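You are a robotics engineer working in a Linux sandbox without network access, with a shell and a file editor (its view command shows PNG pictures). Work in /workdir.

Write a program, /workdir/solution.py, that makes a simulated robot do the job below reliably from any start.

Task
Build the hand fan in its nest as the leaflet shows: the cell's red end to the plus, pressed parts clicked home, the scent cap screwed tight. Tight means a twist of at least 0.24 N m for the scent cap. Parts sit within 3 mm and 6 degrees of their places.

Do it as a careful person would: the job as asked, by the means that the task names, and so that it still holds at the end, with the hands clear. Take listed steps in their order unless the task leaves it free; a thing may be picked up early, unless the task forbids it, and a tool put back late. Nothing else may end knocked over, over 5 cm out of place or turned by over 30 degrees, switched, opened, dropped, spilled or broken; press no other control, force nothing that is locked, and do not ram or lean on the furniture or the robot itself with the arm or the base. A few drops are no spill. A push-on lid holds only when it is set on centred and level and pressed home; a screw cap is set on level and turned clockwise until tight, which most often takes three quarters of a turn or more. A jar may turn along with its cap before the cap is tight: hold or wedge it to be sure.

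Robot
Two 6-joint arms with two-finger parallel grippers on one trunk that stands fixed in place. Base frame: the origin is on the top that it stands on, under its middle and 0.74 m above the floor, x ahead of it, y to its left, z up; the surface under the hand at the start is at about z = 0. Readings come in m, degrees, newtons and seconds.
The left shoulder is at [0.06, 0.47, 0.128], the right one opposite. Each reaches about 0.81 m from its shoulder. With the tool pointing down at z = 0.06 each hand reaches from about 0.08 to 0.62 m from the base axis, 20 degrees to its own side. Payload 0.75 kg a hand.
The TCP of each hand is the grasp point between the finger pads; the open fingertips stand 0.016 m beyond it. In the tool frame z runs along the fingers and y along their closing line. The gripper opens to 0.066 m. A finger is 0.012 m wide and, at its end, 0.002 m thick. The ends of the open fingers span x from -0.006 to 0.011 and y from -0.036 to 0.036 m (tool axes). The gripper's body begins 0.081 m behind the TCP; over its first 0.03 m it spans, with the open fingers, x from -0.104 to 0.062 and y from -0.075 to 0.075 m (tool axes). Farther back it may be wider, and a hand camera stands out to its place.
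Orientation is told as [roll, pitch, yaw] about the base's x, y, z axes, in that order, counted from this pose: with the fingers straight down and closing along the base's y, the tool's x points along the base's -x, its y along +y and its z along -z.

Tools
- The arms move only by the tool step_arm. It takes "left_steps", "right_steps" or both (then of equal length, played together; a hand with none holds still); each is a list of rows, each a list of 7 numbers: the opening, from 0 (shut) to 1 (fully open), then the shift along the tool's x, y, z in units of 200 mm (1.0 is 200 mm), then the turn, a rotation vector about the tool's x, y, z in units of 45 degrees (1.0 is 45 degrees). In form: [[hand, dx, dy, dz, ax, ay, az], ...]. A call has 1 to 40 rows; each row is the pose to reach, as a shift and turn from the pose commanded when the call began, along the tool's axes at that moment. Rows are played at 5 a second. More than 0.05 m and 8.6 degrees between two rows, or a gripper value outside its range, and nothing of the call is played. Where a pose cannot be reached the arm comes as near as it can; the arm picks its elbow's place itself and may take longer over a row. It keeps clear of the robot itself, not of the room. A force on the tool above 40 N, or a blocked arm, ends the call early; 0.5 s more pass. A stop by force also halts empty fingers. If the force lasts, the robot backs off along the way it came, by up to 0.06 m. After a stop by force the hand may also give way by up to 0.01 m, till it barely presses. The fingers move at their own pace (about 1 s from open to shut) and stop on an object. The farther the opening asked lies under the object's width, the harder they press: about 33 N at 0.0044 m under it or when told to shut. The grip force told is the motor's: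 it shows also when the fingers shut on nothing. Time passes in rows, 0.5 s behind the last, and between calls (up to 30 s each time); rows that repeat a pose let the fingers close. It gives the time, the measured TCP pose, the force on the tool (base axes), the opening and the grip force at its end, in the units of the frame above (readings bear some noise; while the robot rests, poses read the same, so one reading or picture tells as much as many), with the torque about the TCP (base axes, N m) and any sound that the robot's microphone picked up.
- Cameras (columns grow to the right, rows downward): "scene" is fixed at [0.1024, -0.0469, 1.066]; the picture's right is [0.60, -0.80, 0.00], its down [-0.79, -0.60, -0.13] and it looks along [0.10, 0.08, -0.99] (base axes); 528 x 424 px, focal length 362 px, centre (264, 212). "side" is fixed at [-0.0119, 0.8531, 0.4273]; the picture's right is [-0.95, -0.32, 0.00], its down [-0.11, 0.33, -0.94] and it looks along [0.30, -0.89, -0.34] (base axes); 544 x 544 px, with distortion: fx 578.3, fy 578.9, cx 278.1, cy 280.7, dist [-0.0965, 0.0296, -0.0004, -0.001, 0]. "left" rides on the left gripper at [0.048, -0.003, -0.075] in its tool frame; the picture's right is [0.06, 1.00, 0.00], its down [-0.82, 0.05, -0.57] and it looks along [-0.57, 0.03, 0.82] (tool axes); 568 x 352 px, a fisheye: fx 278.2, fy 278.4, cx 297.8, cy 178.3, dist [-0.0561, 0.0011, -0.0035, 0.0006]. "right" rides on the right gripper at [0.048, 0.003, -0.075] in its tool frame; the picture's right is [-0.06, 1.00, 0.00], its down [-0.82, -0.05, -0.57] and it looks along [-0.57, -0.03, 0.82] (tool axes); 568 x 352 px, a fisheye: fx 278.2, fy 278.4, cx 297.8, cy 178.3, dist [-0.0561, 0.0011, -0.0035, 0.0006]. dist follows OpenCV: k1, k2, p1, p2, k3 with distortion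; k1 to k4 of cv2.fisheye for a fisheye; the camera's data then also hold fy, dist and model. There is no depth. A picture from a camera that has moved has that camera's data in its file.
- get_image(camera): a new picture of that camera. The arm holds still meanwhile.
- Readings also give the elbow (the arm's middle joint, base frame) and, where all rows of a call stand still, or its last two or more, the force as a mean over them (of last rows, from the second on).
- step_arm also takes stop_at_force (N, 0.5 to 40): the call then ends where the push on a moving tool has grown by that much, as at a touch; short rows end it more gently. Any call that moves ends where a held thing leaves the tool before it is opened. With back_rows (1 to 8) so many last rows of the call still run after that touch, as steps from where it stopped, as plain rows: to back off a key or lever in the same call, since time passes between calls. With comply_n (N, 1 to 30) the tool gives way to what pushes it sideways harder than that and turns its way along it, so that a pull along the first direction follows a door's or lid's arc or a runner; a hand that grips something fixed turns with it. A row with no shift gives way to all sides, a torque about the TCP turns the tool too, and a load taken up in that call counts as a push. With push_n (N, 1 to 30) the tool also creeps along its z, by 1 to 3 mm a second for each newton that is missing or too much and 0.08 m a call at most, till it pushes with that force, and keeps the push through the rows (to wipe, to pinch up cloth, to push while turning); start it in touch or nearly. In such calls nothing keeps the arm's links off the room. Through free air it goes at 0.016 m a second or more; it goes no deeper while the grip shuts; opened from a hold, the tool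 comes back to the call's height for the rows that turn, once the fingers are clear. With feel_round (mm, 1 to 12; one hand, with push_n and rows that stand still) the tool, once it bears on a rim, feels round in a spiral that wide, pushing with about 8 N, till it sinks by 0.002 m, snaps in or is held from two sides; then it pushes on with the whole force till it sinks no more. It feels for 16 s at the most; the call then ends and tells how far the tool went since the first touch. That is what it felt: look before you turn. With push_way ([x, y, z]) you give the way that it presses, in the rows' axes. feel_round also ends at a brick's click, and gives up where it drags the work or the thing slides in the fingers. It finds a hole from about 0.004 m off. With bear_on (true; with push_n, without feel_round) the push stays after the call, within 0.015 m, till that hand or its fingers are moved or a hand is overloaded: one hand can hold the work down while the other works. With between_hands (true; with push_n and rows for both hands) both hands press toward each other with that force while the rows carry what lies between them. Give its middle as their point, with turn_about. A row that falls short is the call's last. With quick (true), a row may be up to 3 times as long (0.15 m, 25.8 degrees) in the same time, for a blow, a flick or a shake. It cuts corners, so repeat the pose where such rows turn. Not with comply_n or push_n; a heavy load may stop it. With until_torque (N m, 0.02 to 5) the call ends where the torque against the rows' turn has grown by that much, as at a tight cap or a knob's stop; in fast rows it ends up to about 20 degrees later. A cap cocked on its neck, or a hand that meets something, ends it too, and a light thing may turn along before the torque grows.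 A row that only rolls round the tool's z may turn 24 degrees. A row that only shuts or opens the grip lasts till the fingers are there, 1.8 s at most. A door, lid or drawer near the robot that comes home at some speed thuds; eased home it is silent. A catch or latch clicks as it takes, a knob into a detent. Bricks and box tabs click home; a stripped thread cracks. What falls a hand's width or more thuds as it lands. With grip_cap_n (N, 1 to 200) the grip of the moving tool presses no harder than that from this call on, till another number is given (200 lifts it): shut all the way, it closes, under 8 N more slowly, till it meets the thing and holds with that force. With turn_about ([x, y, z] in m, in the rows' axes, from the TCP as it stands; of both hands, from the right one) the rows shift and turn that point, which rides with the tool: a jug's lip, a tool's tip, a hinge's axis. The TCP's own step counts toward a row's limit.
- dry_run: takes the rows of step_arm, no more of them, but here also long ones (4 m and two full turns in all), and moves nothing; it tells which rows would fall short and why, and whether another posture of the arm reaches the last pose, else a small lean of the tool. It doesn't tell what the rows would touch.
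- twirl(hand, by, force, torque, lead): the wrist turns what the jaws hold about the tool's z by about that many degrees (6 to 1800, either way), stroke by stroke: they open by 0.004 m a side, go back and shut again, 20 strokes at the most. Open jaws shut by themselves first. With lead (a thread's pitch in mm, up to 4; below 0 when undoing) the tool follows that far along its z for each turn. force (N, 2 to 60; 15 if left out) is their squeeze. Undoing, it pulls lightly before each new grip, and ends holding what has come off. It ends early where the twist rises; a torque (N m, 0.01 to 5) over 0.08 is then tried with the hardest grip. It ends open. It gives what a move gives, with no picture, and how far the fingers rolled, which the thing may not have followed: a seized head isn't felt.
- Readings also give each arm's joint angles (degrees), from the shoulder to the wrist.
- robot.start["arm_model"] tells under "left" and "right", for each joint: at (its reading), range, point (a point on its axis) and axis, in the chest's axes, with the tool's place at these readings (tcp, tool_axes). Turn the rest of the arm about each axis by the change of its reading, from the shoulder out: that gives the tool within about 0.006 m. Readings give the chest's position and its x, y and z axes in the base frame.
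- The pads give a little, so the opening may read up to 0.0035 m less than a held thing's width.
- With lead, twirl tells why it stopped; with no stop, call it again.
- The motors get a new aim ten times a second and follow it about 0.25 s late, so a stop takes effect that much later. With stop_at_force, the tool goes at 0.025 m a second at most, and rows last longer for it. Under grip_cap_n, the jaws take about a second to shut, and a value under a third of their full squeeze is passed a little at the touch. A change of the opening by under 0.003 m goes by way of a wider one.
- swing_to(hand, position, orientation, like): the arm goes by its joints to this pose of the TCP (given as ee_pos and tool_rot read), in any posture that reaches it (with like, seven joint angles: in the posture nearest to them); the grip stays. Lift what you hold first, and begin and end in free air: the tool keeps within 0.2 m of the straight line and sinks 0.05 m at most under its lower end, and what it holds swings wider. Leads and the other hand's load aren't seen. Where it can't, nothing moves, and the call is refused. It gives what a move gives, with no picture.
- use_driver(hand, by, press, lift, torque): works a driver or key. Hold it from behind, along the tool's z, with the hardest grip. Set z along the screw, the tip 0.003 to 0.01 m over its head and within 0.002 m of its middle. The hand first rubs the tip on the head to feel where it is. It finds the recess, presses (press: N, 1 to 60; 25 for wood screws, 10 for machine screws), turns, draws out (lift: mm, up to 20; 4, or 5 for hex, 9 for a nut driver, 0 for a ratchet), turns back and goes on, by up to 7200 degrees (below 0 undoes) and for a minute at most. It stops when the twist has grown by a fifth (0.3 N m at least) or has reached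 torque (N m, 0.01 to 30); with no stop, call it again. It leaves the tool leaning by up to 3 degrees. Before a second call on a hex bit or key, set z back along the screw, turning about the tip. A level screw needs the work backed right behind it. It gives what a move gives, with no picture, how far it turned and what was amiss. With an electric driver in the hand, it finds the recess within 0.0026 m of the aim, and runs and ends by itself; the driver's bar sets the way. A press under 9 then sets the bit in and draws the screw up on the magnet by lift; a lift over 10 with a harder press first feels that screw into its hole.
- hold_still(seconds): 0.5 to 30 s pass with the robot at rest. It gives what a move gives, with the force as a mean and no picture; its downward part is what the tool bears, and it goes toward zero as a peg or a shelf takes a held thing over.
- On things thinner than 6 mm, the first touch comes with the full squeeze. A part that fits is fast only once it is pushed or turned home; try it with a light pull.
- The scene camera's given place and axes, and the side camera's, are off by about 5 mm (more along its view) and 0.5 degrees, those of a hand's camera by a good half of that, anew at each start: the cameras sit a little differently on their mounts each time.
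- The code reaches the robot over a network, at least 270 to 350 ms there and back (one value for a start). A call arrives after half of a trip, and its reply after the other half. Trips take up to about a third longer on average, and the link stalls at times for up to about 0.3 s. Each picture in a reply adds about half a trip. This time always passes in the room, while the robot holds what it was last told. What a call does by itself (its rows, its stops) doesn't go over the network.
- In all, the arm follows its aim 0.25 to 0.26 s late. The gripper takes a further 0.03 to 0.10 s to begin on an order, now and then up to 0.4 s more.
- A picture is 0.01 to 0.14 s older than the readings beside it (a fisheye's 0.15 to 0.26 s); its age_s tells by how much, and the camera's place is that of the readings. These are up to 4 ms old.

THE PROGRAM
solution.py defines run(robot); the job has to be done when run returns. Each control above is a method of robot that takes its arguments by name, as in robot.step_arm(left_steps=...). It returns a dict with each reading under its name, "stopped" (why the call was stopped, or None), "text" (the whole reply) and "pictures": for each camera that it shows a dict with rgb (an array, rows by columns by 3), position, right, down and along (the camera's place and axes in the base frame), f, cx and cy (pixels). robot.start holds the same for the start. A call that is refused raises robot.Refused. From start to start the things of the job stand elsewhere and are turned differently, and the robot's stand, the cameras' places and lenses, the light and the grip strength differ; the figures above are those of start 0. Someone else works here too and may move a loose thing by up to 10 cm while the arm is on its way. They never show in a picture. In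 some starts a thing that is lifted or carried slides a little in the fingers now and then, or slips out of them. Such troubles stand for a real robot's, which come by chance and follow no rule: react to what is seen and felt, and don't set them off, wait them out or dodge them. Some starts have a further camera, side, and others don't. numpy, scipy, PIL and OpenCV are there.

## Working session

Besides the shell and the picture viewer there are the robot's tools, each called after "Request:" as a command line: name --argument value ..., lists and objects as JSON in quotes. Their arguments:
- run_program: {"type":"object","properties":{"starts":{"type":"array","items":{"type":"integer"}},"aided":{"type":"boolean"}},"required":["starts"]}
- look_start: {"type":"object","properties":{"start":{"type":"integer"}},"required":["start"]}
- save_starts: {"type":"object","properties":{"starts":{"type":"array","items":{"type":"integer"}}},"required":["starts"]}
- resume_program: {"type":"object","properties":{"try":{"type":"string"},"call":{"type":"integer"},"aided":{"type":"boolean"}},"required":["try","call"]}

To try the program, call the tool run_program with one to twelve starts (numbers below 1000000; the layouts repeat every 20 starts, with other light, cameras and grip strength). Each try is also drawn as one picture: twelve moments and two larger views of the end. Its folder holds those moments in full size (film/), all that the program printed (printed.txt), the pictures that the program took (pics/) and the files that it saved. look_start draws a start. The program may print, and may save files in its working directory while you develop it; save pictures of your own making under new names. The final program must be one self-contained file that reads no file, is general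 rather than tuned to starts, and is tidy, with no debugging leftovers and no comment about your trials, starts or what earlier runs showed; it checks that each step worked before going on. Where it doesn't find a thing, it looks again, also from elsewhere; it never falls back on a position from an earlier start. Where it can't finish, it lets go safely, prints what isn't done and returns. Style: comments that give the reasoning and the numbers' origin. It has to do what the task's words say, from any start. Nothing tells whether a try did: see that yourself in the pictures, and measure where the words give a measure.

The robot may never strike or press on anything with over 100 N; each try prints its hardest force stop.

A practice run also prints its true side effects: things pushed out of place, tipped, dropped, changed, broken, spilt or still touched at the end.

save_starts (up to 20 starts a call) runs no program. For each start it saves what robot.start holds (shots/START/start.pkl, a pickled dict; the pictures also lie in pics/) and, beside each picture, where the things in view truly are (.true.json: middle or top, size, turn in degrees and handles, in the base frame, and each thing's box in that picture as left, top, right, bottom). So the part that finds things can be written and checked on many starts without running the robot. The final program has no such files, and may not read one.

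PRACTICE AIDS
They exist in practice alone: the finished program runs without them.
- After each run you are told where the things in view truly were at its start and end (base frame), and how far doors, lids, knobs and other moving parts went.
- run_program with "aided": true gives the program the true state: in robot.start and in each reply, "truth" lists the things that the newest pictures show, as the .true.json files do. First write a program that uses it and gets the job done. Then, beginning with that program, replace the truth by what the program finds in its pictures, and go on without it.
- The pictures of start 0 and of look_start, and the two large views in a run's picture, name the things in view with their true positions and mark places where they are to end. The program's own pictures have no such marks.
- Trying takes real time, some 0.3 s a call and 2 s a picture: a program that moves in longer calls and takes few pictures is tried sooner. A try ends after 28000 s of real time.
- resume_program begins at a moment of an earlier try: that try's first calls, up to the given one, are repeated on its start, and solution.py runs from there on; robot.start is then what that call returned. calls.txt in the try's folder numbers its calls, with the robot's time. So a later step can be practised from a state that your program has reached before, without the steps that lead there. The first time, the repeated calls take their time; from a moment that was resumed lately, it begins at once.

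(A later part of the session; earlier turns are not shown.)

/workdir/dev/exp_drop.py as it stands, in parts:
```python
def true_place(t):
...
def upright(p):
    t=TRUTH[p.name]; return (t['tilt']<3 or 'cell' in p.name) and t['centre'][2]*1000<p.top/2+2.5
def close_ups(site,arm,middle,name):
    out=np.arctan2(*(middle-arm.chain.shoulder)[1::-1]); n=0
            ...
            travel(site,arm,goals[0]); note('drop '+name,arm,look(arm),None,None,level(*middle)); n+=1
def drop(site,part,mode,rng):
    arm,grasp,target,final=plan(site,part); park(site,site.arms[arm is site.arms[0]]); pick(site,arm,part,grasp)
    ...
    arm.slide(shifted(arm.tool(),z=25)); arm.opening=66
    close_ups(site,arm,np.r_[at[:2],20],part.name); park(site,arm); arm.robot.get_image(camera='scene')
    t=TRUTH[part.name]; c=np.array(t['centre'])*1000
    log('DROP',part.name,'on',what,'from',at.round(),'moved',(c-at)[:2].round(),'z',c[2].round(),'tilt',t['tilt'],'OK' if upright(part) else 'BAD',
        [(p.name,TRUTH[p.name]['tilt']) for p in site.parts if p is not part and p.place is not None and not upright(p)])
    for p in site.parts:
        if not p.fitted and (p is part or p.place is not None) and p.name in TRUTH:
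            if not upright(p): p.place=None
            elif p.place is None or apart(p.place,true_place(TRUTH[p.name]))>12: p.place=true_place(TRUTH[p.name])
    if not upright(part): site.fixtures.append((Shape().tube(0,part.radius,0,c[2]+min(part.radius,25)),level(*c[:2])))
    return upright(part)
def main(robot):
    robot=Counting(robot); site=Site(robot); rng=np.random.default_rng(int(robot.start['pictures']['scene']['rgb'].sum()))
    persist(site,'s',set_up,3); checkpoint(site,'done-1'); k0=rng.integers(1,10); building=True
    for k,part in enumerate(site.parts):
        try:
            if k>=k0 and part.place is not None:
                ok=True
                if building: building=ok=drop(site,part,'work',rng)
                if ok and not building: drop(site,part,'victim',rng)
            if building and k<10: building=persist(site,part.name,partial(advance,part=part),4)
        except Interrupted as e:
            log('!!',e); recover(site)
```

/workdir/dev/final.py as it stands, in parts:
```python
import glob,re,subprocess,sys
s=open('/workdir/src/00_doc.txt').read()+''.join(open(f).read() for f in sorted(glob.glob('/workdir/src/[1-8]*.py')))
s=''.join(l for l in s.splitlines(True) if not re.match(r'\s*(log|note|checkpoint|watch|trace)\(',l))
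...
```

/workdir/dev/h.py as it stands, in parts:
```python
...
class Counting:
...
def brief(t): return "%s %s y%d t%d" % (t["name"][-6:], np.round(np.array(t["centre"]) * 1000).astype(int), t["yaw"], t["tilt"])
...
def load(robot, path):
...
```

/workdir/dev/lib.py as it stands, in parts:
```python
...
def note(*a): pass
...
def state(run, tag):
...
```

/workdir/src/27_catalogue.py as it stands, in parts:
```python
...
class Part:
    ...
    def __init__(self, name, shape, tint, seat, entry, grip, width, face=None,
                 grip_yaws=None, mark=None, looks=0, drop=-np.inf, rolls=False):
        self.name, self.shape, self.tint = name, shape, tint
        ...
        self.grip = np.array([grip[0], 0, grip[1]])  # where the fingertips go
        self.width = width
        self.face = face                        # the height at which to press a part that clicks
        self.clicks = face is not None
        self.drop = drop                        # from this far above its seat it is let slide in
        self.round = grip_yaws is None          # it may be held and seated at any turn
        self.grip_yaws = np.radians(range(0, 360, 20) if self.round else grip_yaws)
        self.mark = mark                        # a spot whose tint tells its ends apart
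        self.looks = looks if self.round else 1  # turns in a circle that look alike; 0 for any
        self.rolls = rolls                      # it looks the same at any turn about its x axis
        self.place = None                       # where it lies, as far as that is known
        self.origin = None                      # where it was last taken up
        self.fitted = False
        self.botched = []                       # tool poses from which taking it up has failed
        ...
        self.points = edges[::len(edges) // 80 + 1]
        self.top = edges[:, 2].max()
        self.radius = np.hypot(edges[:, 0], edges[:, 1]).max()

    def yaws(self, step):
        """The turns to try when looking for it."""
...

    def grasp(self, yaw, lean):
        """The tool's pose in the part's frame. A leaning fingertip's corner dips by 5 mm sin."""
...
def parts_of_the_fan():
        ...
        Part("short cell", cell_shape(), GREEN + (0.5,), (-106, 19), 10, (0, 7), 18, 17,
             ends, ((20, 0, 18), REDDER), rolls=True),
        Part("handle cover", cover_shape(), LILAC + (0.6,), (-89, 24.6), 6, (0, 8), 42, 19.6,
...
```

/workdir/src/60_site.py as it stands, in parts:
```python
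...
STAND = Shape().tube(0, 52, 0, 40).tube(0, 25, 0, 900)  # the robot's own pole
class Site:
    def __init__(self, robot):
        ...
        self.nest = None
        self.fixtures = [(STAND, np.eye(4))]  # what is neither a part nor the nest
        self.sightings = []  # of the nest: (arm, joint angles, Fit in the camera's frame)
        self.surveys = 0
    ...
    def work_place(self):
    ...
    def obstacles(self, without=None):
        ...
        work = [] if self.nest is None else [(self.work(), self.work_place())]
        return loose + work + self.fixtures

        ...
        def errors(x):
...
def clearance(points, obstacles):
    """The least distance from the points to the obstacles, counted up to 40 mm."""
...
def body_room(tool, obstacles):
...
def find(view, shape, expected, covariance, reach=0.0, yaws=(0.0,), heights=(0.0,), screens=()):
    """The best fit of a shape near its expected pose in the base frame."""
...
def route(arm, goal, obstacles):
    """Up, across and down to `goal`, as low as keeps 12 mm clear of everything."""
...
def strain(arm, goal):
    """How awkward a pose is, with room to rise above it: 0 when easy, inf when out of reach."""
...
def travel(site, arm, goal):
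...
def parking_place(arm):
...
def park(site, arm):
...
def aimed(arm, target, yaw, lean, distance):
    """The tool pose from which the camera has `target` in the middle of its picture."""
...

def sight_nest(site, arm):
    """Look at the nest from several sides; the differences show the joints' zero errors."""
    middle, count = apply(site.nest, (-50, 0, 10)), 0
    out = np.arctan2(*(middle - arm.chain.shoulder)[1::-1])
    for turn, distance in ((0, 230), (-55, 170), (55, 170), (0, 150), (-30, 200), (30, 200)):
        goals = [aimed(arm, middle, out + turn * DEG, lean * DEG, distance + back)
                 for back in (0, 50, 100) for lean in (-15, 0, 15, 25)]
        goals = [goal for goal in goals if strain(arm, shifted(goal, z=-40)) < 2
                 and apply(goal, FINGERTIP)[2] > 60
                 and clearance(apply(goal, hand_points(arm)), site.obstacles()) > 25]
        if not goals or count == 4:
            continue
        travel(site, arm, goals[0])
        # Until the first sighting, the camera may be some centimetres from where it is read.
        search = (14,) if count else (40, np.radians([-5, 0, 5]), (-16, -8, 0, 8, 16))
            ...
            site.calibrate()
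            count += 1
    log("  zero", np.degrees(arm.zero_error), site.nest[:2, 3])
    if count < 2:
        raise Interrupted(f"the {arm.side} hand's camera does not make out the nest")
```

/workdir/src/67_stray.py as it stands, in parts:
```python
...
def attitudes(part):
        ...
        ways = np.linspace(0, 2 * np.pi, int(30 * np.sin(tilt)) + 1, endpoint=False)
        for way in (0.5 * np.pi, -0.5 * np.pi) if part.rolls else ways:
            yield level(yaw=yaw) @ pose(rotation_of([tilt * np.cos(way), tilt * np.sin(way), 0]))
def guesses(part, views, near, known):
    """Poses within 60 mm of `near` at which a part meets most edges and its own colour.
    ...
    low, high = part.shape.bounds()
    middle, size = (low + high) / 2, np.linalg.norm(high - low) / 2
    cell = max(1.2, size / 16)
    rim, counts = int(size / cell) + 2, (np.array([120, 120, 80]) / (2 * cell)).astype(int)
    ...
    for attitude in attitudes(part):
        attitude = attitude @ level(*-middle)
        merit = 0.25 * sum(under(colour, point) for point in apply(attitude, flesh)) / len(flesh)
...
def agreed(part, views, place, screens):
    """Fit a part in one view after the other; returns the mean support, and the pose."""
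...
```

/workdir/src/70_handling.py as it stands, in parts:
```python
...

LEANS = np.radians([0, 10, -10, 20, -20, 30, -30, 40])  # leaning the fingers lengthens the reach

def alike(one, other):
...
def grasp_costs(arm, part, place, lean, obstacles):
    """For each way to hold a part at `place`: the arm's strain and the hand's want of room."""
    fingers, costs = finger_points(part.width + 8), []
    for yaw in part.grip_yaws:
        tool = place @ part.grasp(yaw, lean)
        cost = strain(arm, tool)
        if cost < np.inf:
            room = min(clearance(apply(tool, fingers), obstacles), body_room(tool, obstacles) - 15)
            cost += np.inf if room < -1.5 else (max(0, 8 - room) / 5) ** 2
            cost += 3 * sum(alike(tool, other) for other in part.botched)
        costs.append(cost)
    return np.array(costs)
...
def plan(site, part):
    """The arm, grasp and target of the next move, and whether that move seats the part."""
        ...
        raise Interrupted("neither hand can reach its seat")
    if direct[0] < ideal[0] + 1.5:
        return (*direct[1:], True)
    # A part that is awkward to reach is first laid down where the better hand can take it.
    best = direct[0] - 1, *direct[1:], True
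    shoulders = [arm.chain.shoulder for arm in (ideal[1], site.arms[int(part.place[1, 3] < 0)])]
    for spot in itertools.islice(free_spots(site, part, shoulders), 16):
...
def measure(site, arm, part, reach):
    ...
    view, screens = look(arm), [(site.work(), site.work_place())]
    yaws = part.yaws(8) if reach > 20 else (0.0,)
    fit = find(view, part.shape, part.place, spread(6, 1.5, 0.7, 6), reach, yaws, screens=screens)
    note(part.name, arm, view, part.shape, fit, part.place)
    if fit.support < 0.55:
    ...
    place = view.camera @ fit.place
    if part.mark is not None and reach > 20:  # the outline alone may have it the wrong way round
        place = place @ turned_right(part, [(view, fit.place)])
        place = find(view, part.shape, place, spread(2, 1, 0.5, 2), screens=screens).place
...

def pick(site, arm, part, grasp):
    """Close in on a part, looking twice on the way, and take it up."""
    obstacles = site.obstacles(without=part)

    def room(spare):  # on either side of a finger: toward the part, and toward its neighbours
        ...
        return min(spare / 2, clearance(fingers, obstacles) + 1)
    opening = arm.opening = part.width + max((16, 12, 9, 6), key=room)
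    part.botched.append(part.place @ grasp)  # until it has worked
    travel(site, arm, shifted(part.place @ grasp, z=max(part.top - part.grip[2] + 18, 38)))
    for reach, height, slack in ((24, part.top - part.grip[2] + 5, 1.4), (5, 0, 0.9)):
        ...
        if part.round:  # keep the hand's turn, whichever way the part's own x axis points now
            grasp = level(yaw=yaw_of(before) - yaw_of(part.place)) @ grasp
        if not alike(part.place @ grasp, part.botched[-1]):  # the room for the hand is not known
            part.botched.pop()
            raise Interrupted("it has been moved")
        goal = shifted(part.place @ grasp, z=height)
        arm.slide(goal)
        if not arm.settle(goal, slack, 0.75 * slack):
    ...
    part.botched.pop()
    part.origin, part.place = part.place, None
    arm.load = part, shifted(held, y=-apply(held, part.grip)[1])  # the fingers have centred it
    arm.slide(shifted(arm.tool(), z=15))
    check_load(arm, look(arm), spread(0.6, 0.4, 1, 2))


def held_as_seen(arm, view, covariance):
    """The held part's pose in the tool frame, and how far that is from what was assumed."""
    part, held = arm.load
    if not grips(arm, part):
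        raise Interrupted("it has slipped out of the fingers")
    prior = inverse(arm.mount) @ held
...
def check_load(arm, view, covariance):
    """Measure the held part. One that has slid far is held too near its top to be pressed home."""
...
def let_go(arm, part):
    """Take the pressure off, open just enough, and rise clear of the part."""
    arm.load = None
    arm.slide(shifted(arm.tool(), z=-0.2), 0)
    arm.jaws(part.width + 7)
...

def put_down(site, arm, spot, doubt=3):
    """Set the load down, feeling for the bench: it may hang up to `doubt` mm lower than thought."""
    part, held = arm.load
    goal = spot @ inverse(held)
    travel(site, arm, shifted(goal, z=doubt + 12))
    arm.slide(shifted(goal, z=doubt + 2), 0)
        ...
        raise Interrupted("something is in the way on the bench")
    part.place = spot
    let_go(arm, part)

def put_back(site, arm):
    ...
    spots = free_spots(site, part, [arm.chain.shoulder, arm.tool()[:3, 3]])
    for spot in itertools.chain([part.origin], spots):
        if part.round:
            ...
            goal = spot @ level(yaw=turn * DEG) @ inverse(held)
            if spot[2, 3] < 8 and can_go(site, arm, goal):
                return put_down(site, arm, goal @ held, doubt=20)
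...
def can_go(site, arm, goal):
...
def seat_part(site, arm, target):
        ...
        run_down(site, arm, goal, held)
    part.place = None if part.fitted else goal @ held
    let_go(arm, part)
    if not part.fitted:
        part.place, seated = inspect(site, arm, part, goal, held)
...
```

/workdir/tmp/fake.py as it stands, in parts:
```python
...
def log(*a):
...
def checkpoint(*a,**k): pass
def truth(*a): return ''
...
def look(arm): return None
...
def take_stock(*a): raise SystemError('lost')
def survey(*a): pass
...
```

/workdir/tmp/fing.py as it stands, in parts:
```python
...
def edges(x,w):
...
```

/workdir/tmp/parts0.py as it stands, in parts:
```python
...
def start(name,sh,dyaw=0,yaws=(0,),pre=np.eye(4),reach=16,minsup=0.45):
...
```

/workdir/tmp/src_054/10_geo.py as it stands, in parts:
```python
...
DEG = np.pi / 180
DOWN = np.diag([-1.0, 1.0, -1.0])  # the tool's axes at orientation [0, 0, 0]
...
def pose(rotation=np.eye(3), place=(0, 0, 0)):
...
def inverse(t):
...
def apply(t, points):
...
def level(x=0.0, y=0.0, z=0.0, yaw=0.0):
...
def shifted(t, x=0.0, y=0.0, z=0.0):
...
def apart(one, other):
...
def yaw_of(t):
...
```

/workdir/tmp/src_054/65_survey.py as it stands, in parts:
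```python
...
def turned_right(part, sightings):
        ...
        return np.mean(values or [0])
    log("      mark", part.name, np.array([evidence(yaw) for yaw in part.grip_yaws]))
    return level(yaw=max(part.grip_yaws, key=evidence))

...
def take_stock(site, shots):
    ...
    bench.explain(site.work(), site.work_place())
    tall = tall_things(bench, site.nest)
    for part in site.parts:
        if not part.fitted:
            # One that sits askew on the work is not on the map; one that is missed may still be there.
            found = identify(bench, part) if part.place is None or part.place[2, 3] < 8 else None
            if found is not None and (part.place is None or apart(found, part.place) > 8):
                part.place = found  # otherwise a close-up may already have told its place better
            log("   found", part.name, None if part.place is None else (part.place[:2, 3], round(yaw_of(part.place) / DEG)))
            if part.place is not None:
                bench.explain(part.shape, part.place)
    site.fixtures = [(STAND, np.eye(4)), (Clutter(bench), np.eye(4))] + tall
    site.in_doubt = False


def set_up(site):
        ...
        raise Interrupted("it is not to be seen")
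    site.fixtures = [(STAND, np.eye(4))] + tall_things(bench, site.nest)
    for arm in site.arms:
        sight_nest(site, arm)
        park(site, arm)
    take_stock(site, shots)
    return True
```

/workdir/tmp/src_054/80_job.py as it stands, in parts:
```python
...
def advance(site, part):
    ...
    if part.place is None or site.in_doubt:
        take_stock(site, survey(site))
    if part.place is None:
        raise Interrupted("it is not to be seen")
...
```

```bash
cd /workdir; cat >> src/67_stray.py <<'E'


def look_closer(site, part, near):
    """A part's pose from close-ups of the place `near`; None if it is not about there."""
    views = []
    for arm in sorted(site.arms, key=lambda arm: np.linalg.norm(arm.chain.shoulder - near)):
        if len(views) < 3:
            for goal in itertools.islice(viewpoints(site, arm, np.r_[near[:2], 30], 175), 3):
                travel(site, arm, goal)
                views.append(look(arm))
                note("close " + part.name, arm, views[-1], None, None, level(*near))
            park(site, arm)
    if len(views) < 2:
        return None
    work = [(site.work(), site.work_place())]
    known = work + [(other.shape, other.place) for other in site.parts
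                    if other.place is not None and other is not part]
    support, place = max((agreed(part, views, guess, work)
                          for guess in guesses(part, views, near, known)), key=lambda pair: pair[0])
    log("  closer", near, "sup %.2f" % support, apply(place, part.middle), "tilt %.0f" % (tilt_of(place) / DEG), truth(arm))
    return place if support > 0.64 else None  # other things' edges lend up to 0.6


def seek(site, part):
    """Survey the bench. If a part is missing, or seems to lie where it was missed, look closer."""
    bench = take_stock(site, survey(site))
    if part.place is not None and (part.missed is None or apart(part.place, part.missed) > 15):
        return
    hunches = [place for place in (part.place, part.missed) if place is not None][:1]
    hunches += [place for _, place
                in bench.matches(part.shape, bench.likeness(part.tint), part.yaws(10), 2)]
    for hunch in hunches:
        place = look_closer(site, part, apply(hunch, part.middle))
        if place is not None:
            part.astray = place[2, 3] > 5 or tilt_of(place) * part.radius > 2.5
            part.place = place if part.astray else part.laid_flat(place)
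            return note_clutter(site, bench)
E
python3 - <<'E'
import re
def edit(p,pairs):
    p='/workdir/src/'+p; s=open(p).read()
    for a,b in pairs:
        assert s.count(a)==1,(p,a,s.count(a)); s=s.replace(a,b)
    open(p,'w').write(s)
edit('67_stray.py',[('''    middle, size = (low + high) / 2, np.linalg.norm(high - low) / 2
''','''    size = np.linalg.norm(high - low) / 2
'''),("attitude @ level(*-middle)","attitude @ level(*-part.middle)"),("if part.rolls else ways","if part.length else ways")])
edit('27_catalogue.py',[
("grip_yaws=None, mark=None, looks=0, drop=-np.inf, rolls=False):","turns=None, mark=None, looks=0, drop=-np.inf, length=None):"),
("        self.width = width\n","        self.width = self.breadth = width       # between the fingers: now, and as a rule\n        self.length = length                    # of a roller, which can also be held by its ends\n"),
('''        self.round = grip_yaws is None          # it may be held and seated at any turn
        self.grip_yaws = np.radians(range(0, 360, 20) if self.round else grip_yaws)
''','''        self.round = turns is None              # it may be held and seated at any turn
        self.turns = np.radians(range(0, 360, 20) if self.round else turns)  # with one outline
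        self.grip_yaws = np.r_[self.turns, self.turns + np.pi / 2] if length else self.turns
'''),
("        self.rolls = rolls                      # it looks the same at any turn about its x axis\n",""),
("        self.origin = None                      # where it was last taken up\n","""        self.astray = False                     # it does not lie flat on the bench
        self.missed = None                      # where it was thought to be when a step failed
        self.origin = None                      # where it was last taken up from the bench
"""),
("        self.top = edges[:, 2].max()\n","        self.top, self.middle = edges[:, 2].max(), np.mean(shape.bounds(), 0)\n"),
("rolls=True),","length=48.5),"),
('''    def grasp(self, yaw, lean):''','''    def laid_flat(self, place):
        """The pose upright on the bench with the same middle and turn."""
        turned = level(yaw=yaw_of(place))
        return shifted(turned, *(apply(place, self.middle) - apply(turned, self.middle))[:2])

    def width_in(self, grasp):
        return self.length if self.length and abs(grasp[0, 1]) > 0.7 else self.breadth

    def grasp(self, yaw, lean):'''),
])
edit('65_survey.py',[
("for yaw in part.grip_yaws]))","for yaw in part.turns]))"),("max(part.grip_yaws, key=evidence)","max(part.turns, key=evidence)"),
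('''    tall = tall_things(bench, site.nest)
    for part in site.parts:
        if not part.fitted:
            # One that sits askew on the work is not on the map; one that is missed may still be there.
            found = identify(bench, part) if part.place is None or part.place[2, 3] < 8 else None
            if found is not None and (part.place is None or apart(found, part.place) > 8):
                part.place = found  # otherwise a close-up may already have told its place better
''','''    site.fixtures = [(STAND, np.eye(4))] + tall_things(bench, site.nest)
    for part in site.parts:
        if not part.fitted:
            # One that is not made out may still be there, and a close-up tells its place better.
            found = identify(bench, part) if part.place is None or not part.astray else None
            if found is not None and (part.place is None or apart(found, part.place) > 8):
                part.place, part.astray = found, False
'''),
('''                bench.explain(part.shape, part.place)
    site.fixtures = [(STAND, np.eye(4)), (Clutter(bench), np.eye(4))] + tall
    site.in_doubt = False
''','''                bench.explain(part.shape, part.laid_flat(part.place))
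    site.clutter, site.in_doubt = [(Clutter(bench), np.eye(4))], False
    return bench
'''),
])
edit('67_stray.py',[("            return note_clutter(site, bench)\n","""            bench.explain(part.shape, part.laid_flat(place))
            site.clutter = [(Clutter(bench), np.eye(4))]
            return
""")])
edit('60_site.py',[
("        self.fixtures = [(STAND, np.eye(4))]  # what is neither a part nor the nest\n","        self.fixtures = [(STAND, np.eye(4))]  # tall things\n        self.clutter = []                     # what else is neither a part nor the nest\n"),
("loose + work + self.fixtures","loose + work + self.fixtures + self.clutter"),
('''def sight_nest(site, arm):
    """Look at the nest from several sides; the differences show the joints' zero errors."""
    middle, count = apply(site.nest, (-50, 0, 10)), 0
    out = np.arctan2(*(middle - arm.chain.shoulder)[1::-1])
    for turn, distance in ((0, 230), (-55, 170), (55, 170), (0, 150), (-30, 200), (30, 200)):
        goals = [aimed(arm, middle, out + turn * DEG, lean * DEG, distance + back)
                 for back in (0, 50, 100) for lean in (-15, 0, 15, 25)]
        goals = [goal for goal in goals if strain(arm, shifted(goal, z=-40)) < 2
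                 and apply(goal, FINGERTIP)[2] > 60
                 and clearance(apply(goal, hand_points(arm)), site.obstacles()) > 25]
        if not goals or count == 4:
            continue
        travel(site, arm, goals[0])
''','''def viewpoints(site, arm, target, first):
    """Tool poses that show a point from several sides, the first of them from so far off."""
    out = np.arctan2(*(target - arm.chain.shoulder)[1::-1])
    for turn, distance in ((0, first), (-55, 170), (55, 170), (0, 150), (-30, 200), (30, 200)):
        for back, lean in itertools.product((0, 50, 100), (-15, 0, 15, 25)):
            goal = aimed(arm, target, out + turn * DEG, lean * DEG, distance + back)
            if (strain(arm, shifted(goal, z=-40)) < 2 and apply(goal, FINGERTIP)[2] > 60
                    and clearance(apply(goal, hand_points(arm)), site.obstacles()) > 25):
                yield goal
                break


def sight_nest(site, arm):
    """Look at the nest from several sides; the differences show the joints' zero errors."""
    count = 0
    for goal in viewpoints(site, arm, apply(site.nest, (-50, 0, 10)), 230):
        travel(site, arm, goal)
'''),
('''            count += 1
    log("  zero"''','''            count += 1
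        if count == 4:
            break
    log("  zero"'''),
])
edit('70_handling.py',[
("LEANS = np.radians([0, 10, -10, 20, -20, 30, -30, 40])  # leaning the fingers lengthens the reach",
 "# Leaning the fingers lengthens the reach. The steepest leans stand up a part that is on its side.\nLEANS = np.radians([0, 10, -10, 20, -20, 30, -30, 40, -40, 50])"),
('''    fingers, costs = finger_points(part.width + 8), []
    for yaw in part.grip_yaws:
        tool = place @ part.grasp(yaw, lean)
        cost = strain(arm, tool)
        if cost < np.inf:
            room = min(clearance(apply(tool, fingers), obstacles), body_room(tool, obstacles) - 15)
            cost += np.inf if room < -1.5 else (max(0, 8 - room) / 5) ** 2
            cost += 3 * sum(alike(tool, other) for other in part.botched)
''','''    floor, costs = apply(place, part.points)[:, 2].min(), []
    for yaw in part.grip_yaws:
        grasp = part.grasp(yaw, lean)
        tool, width = place @ grasp, part.width_in(grasp)
        fingers = apply(tool, finger_points(width + 8))
        cost = strain(arm, tool) if fingers[:, 2].min() > floor - 1 else np.inf
        if cost < np.inf:
            room = min(clearance(fingers, obstacles), body_room(tool, obstacles) - 15)
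            cost += np.inf if room < -1.5 else (max(0, 8 - room) / 5) ** 2
            cost += (4 * tool[2, 1]) ** 2 + 3 * (width != part.breadth)  # best level and across
            cost += 3 * sum(alike(tool, other) for other in part.botched)
'''),
('''    if direct[0] < ideal[0] + 1.5:
        return (*direct[1:], True)
    # A part that is awkward to reach is first laid down where the better hand can take it.
    best = direct[0] - 1, *direct[1:], True
''','''    if direct[0] < ideal[0] + 1.5 and not part.astray:
        return (*direct[1:], True)
    # A part that is astray or awkward to reach is first laid where the better hand can take it.
    best = np.inf if part.astray else direct[0] - 1, *direct[1:], True
'''),
('''    yaws = part.yaws(8) if reach > 20 else (0.0,)
    fit = find(view, part.shape, part.place, spread(6, 1.5, 0.7, 6), reach, yaws, screens=screens)
''','''    if part.astray:  # known in every direction, but only to a few millimetres
        search = spread(2.5, 2.5, 2, 3), 6, (0.0,), (-6, -3, 0, 3, 6)
    else:
        search = spread(6, 1.5, 0.7, 6), reach, part.yaws(8) if reach > 20 else (0.0,)
    fit = find(view, part.shape, part.place, *search, screens=screens)
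'''),
('''def pick(site, arm, part, grasp):
    """Close in on a part, looking twice on the way, and take it up."""
    obstacles = site.obstacles(without=part)
''','''def above(tool, height):
    """The pose, drawn back along the steepest line that is square to the fingers' closing line."""
    closing = tool[:3, 1]
    return shifted(tool, *height * unit((0, 0, 1) - closing * closing[2]))


def pick(site, arm, part, grasp):
    """Close in on a part, looking twice on the way, and take it up."""
    obstacles = site.obstacles(without=part)
    part.width, part.missed = part.width_in(grasp), part.place
'''),
("    opening = arm.opening = part.width + max(","    opening = arm.opening = part.width + max("),
("shifted(part.place @ grasp, z=max(part.top - part.grip[2] + 18, 38))","above(part.place @ grasp, max(part.top - part.grip[2] + 18, 38))"),
("            grasp = level(yaw=yaw_of(before) - yaw_of(part.place)) @ grasp","            grasp = level(yaw=yaw_of(inverse(part.place) @ before)) @ grasp"),
("        goal = shifted(part.place @ grasp, z=height)\n","        goal = above(part.place @ grasp, height)\n"),
("    part.origin, part.place = part.place, None\n","    part.origin, part.place = None if part.astray else part.place, None\n"),
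("    check_load(arm, look(arm), spread(0.6, 0.4, 1, 2))\n","    if not part.astray:\n        check_load(arm, look(arm), spread(0.6, 0.4, 1, 2))\n"),
('''    arm.load = None
    arm.slide(shifted(arm.tool(), z=-0.2), 0)''','''    arm.load = None
    arm.slide(shifted(arm.tool(), z=-0.2), 0)'''),
('''def put_down(site, arm, spot, doubt=3):
    """Set the load down, feeling for the bench: it may hang up to `doubt` mm lower than thought."""
    part, held = arm.load
''','''def put_down(site, arm, spot, doubt=3):
    """Set the load down, feeling for the bench: it may hang up to `doubt` mm lower than thought."""
    part, held = arm.load
    doubt += 6 * part.astray
'''),
("    part.place = spot\n","    part.place, part.astray, part.missed = spot, False, None\n"),
("itertools.chain([part.origin], spots)","itertools.chain([] if part.origin is None else [part.origin], spots)"),
("if spot[2, 3] < 8 and can_go(","if can_go("),
("    part.place = None if part.fitted else goal @ held\n","    part.place = None if part.fitted else goal @ held\n    part.astray, part.missed = True, goal @ held  # until it is known to be home\n"),
])
edit('80_job.py',[
('''            arm.load = None
''','''            part, held = arm.load
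            part.missed, arm.load = arm.tool() @ held, None
'''),
("        take_stock(site, survey(site))\n","        seek(site, part)\n"),
])
E
grep -n "fixtures" dev/*.py tmp/fake.py tmp/det2.py | cut -c1-140
```

```text
dev/exp_drop.py:41:    if not upright(part): site.fixtures.append((Shape().tube(0,part.radius,0,c[2]+min(part.radius,25)),level(*c[:2])))
dev/h.py:39:              fixtures=[(type(s).__name__, s.__dict__, p) for s, p in site.fixtures], n=site.arms[0].robot.n, more=more, surveys
dev/h.py:47:    site.nest, site.surveys, site.fixtures = st["nest"], st["surveys"], []
dev/h.py:48:    for kind, d, p in st["fixtures"]:
dev/h.py:49:        s = object.__new__(globals()[kind]); s.__dict__.update(d); site.fixtures.append((s, p))
dev/lib.py:110:    site.nest,site.fixtures=st['nest'],[]
dev/lib.py:111:    for kind,d,p in st['fixtures']:
dev/lib.py:112:        s=object.__new__(globals()[kind]); s.__dict__.update(d); site.fixtures.append((s,p))
tmp/fake.py:19:            c=clearance(apply(self.tool(q),HAND_BODY),SITE.fixtures[-2:]); self.least=min(getattr(self,'least',99),c)
tmp/fake.py:50:            a,b,h=np.array(t['size'])*1000; site.fixtures.append((Shape().box(-a/2,a/2,-b/2,b/2,0,30),level(*np.array(t['cent
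tmp/fake.py:51:    site.fixtures+=[(leaflet_shape(),level(lx,ly,0,(T['hand fan leaflet']['yaw']+90)*DEG)@level(-102)),(Shape().box(ring[0]+2
```

```bash
cd /workdir; cat > dev/ed.py <<'E'
def edit(p,pairs):
    p='/workdir/src/'+p; s=open(p).read()
    for a,b in pairs:
        assert s.count(a)==1,(p,a,s.count(a)); s=s.replace(a,b)
    open(p,'w').write(s)
E
python3 - <<'E'
exec(open('/workdir/dev/ed.py').read())
edit('70_handling.py',[
('''    if direct[0] < ideal[0] + 1.5 and not part.astray:
        return (*direct[1:], True)
''','''    if direct[1] is None or part.astray or part.width_in(direct[2]) != part.breadth:
        direct = np.inf, None, None, None
    if direct[0] < ideal[0] + 1.5:
        return (*direct[1:], True)
'''),
("    best = np.inf if part.astray else direct[0] - 1, *direct[1:], True","    best = direct[0] - 1, *direct[1:], True"),
("    if part.mark is not None and reach > 20:  # the outline alone may have it the wrong way round\n",
 "    if part.mark is not None and reach > 20 and not part.astray:  # it may be the wrong way round\n"),
('''            part.botched.pop()
            raise Interrupted("it has been moved")''','''            part.botched.pop()
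            part.missed = None
            raise Interrupted("it has been moved")'''),
])
edit('67_stray.py',[('''    return place if support > 0.64 else None  # other things' edges lend up to 0.6
''','''    if support < 0.64:  # other things' edges lend up to 0.6
        return None
    return place @ turned_right(part, [(view, inverse(view.camera) @ place) for view in views])
''')])
E
sed -i 's/for s, p in site.fixtures\], n=/for s, p in site.fixtures + site.clutter], n=/' dev/h.py
cat > tmp/t1.py <<'E'
exec(open('/workdir/tmp/stray.py').read().split("if __name__")[0])
for i in map(int,sys.argv[1:]):
    run,vs=cases[i]; site,part,t=setup(run,vs); site.fixtures=[f for f in state(run,'done-1').fixtures if type(f[0]).__name__!='Clutter']
    G,R=pickle.load(open(f'/workdir/tmp/stray_{i}.pkl','rb')); s,place=max(R,key=lambda r:r[0])
    part.astray = place[2, 3] > 5 or tilt_of(place) * part.radius > 2.5
    part.place = place if part.astray else part.laid_flat(place); t0=time.time()
    try:
        arm,grasp,target,final=plan(site,part); tool=part.place@grasp
        arm.q=arm.posture(parking_place(arm)); arm.opening=part.width_in(grasp)+8; route(arm,above(tool,38),site.obstacles())
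        print(i,part.name,part.astray,'z %.0f tilt %.0f'%(place[2,3],tilt_of(place)/DEG),arm.side,final,'lean %.0f world %.0f closing %.0f'%(tilt_of(grasp@pose(DOWN))/DEG,tilt_of(tool@pose(DOWN))/DEG,np.arcsin(tool[2,1])/DEG),part.width_in(grasp),target[:2,3],'%.0fs'%(time.time()-t0),t['size'] if i==0 else '')
    except Interrupted as e: print(i,part.name,e,'%.0fs'%(time.time()-t0))
E
(python3 tmp/t1.py 0 1 4 5 6 9 10 > tmp/s0.txt 2>&1 &) ; python3 tmp/t1.py 12 16 19 20 21 22 26; sleep 15; cat tmp/s0.txt
```

```text
12 back grille True z 16 tilt 30 right False lean 0 world 30 closing 3 30 [230.   0.] 2s 
16 short cell True z 1 tilt 6 right False lean 0 world 6 closing 5 18 [ 140. -210.] 9s 
19 back grille True z 3 tilt 6 right False lean 0 world 6 closing -1 30 [ 140. -300.] 1s 
20 five-blade impeller True z 31 tilt 22 right False lean 0 world 22 closing 4 23.4 [ 170. -300.] 3s 
21 power key True z 4 tilt 66 right False lean 20 world 46 closing -8 15 [ 200. -210.] 29s 
22 short cell False z -1 tilt 2 right False lean 0 world 0 closing 0 18 [ 200. -300.] 6s 
26 scent cap neither hand can reach its seat 0s
0 short cell True z 11 tilt 6 right False lean 10 world 4 closing -1 48.5 [230. -60.] 20s [0.018, 0.05, 0.018]
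1 handle cover True z 10 tilt 27 right False lean 10 world 29 closing -27 42 [260. -60.] 5s 
4 scent cap neither hand can reach its seat 0s
5 handle cover True z 43 tilt 15 right False lean 0 world 15 closing -15 42 [ 230. -240.] 0s 
6 back grille True z 5 tilt 10 right False lean 0 world 10 closing -1 30 [ 200. -300.] 1s 
9 short cell True z 10 tilt 7 left False lean 20 world 19 closing 6 18 [200. 300.] 14s 
10 handle cover True z 7 tilt 21 right False lean 0 world 21 closing 21 42 [230.  30.] 4s 
```

```bash
cd /workdir; python3 - <<'E'
exec(open('/workdir/dev/ed.py').read())
edit('70_handling.py',[("    floor, costs = apply(place, part.points)[:, 2].min(), []","    floor, costs = min(place[2, 3], apply(place, part.points)[:, 2].min()), []")])
edit('27_catalogue.py',[("length=48.5","length=50")])
s=open('dev/exp_drop.py').read()
a=s.index("    close_ups(site,arm,np.r_"); 
s=s[:a]+'''    park(site,arm); arm.robot.get_image(camera='scene')
    t=TRUTH[part.name]; c=np.array(t['centre'])*1000
    log('DROP',part.name,'on',what,'from',at.round(),'moved',(c-at)[:2].round(),'z',c[2].round(),'tilt',t['tilt'],'OK' if upright(part) else 'BAD',
        [(p.name,TRUTH[p.name]['tilt']) for p in site.parts if p is not part and p.place is not None and not upright(p)])
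    if upright(part) and rng.random()<0.8:
        part.place=true_place(t); return True
    part.missed=goal@held; site.upset=True
    return False
def to_bench(site,part):
    if part.place is None or site.in_doubt: seek(site,part)
    if part.place is None: raise Interrupted('not seen')
    if part.astray:
        arm,grasp,target,final=plan(site,part); log('## stray',part.name,arm.side,'lean',round(tilt_of(grasp@pose(DOWN))/DEG),part.width_in(grasp))
        park(site,site.arms[arm is site.arms[0]]); pick(site,arm,part,grasp); put_down(site,arm,target); park(site,arm)
    site.arms[0].robot.get_image(camera='scene'); t=TRUTH[part.name]
    log('RESULT',brief(t),'OK' if upright(part) else 'BAD',part.place[:3,3]); return True
def main(robot):
    robot=Counting(robot); site=Site(robot); rng=np.random.default_rng(int(robot.start['pictures']['scene']['rgb'].sum()))
    persist(site,'s',set_up,3); checkpoint(site,'done-1'); k0=rng.integers(1,8); building=True; bad=0
    for k,part in enumerate(site.parts):
        try:
            if site.upset: recover(site)
            for mode in (['work'] if building and k>=k0 else [])+['victim']*(k>=k0):
                if part.place is None or site.in_doubt: break
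                if not drop(site,part,mode,rng):
                    bad+=1; ok=persist(site,part.name,partial(to_bench,part=part),3) and (upright(part) or 'pad' in part.name)
                    if not ok: log('RESULT FAIL',brief(TRUTH[part.name])); building=False; break
            if bad>=5: break
            if building and k<10: building=persist(site,part.name,partial(advance,part=part),4)
        except Interrupted as e:
            log('!!',e); site.upset=True
'''
a=s.index("def close_ups"); b=s.index("def drop(")
open('dev/exp_drop2.py','w').write(s[:a]+s[b:])
E
python3 dev/mk.py dev/exp_drop2.py; python3 tmp/fake.py 1 | cut -c1-200
```

```text
1 [400.  40.] ok sheL0 motL0 impL10 keyL10 boa~L20 boaL0 celL0 cov~R0 covL0 whe~R0 wheL10 gri~R0 griL10 pad~R10 padL10 cap~R0 capL10 [('left', array([440.,  90.]))] room [23, 21] 40s
rows 295 over 0.08135593220338982 near 0.1016949152542373
```

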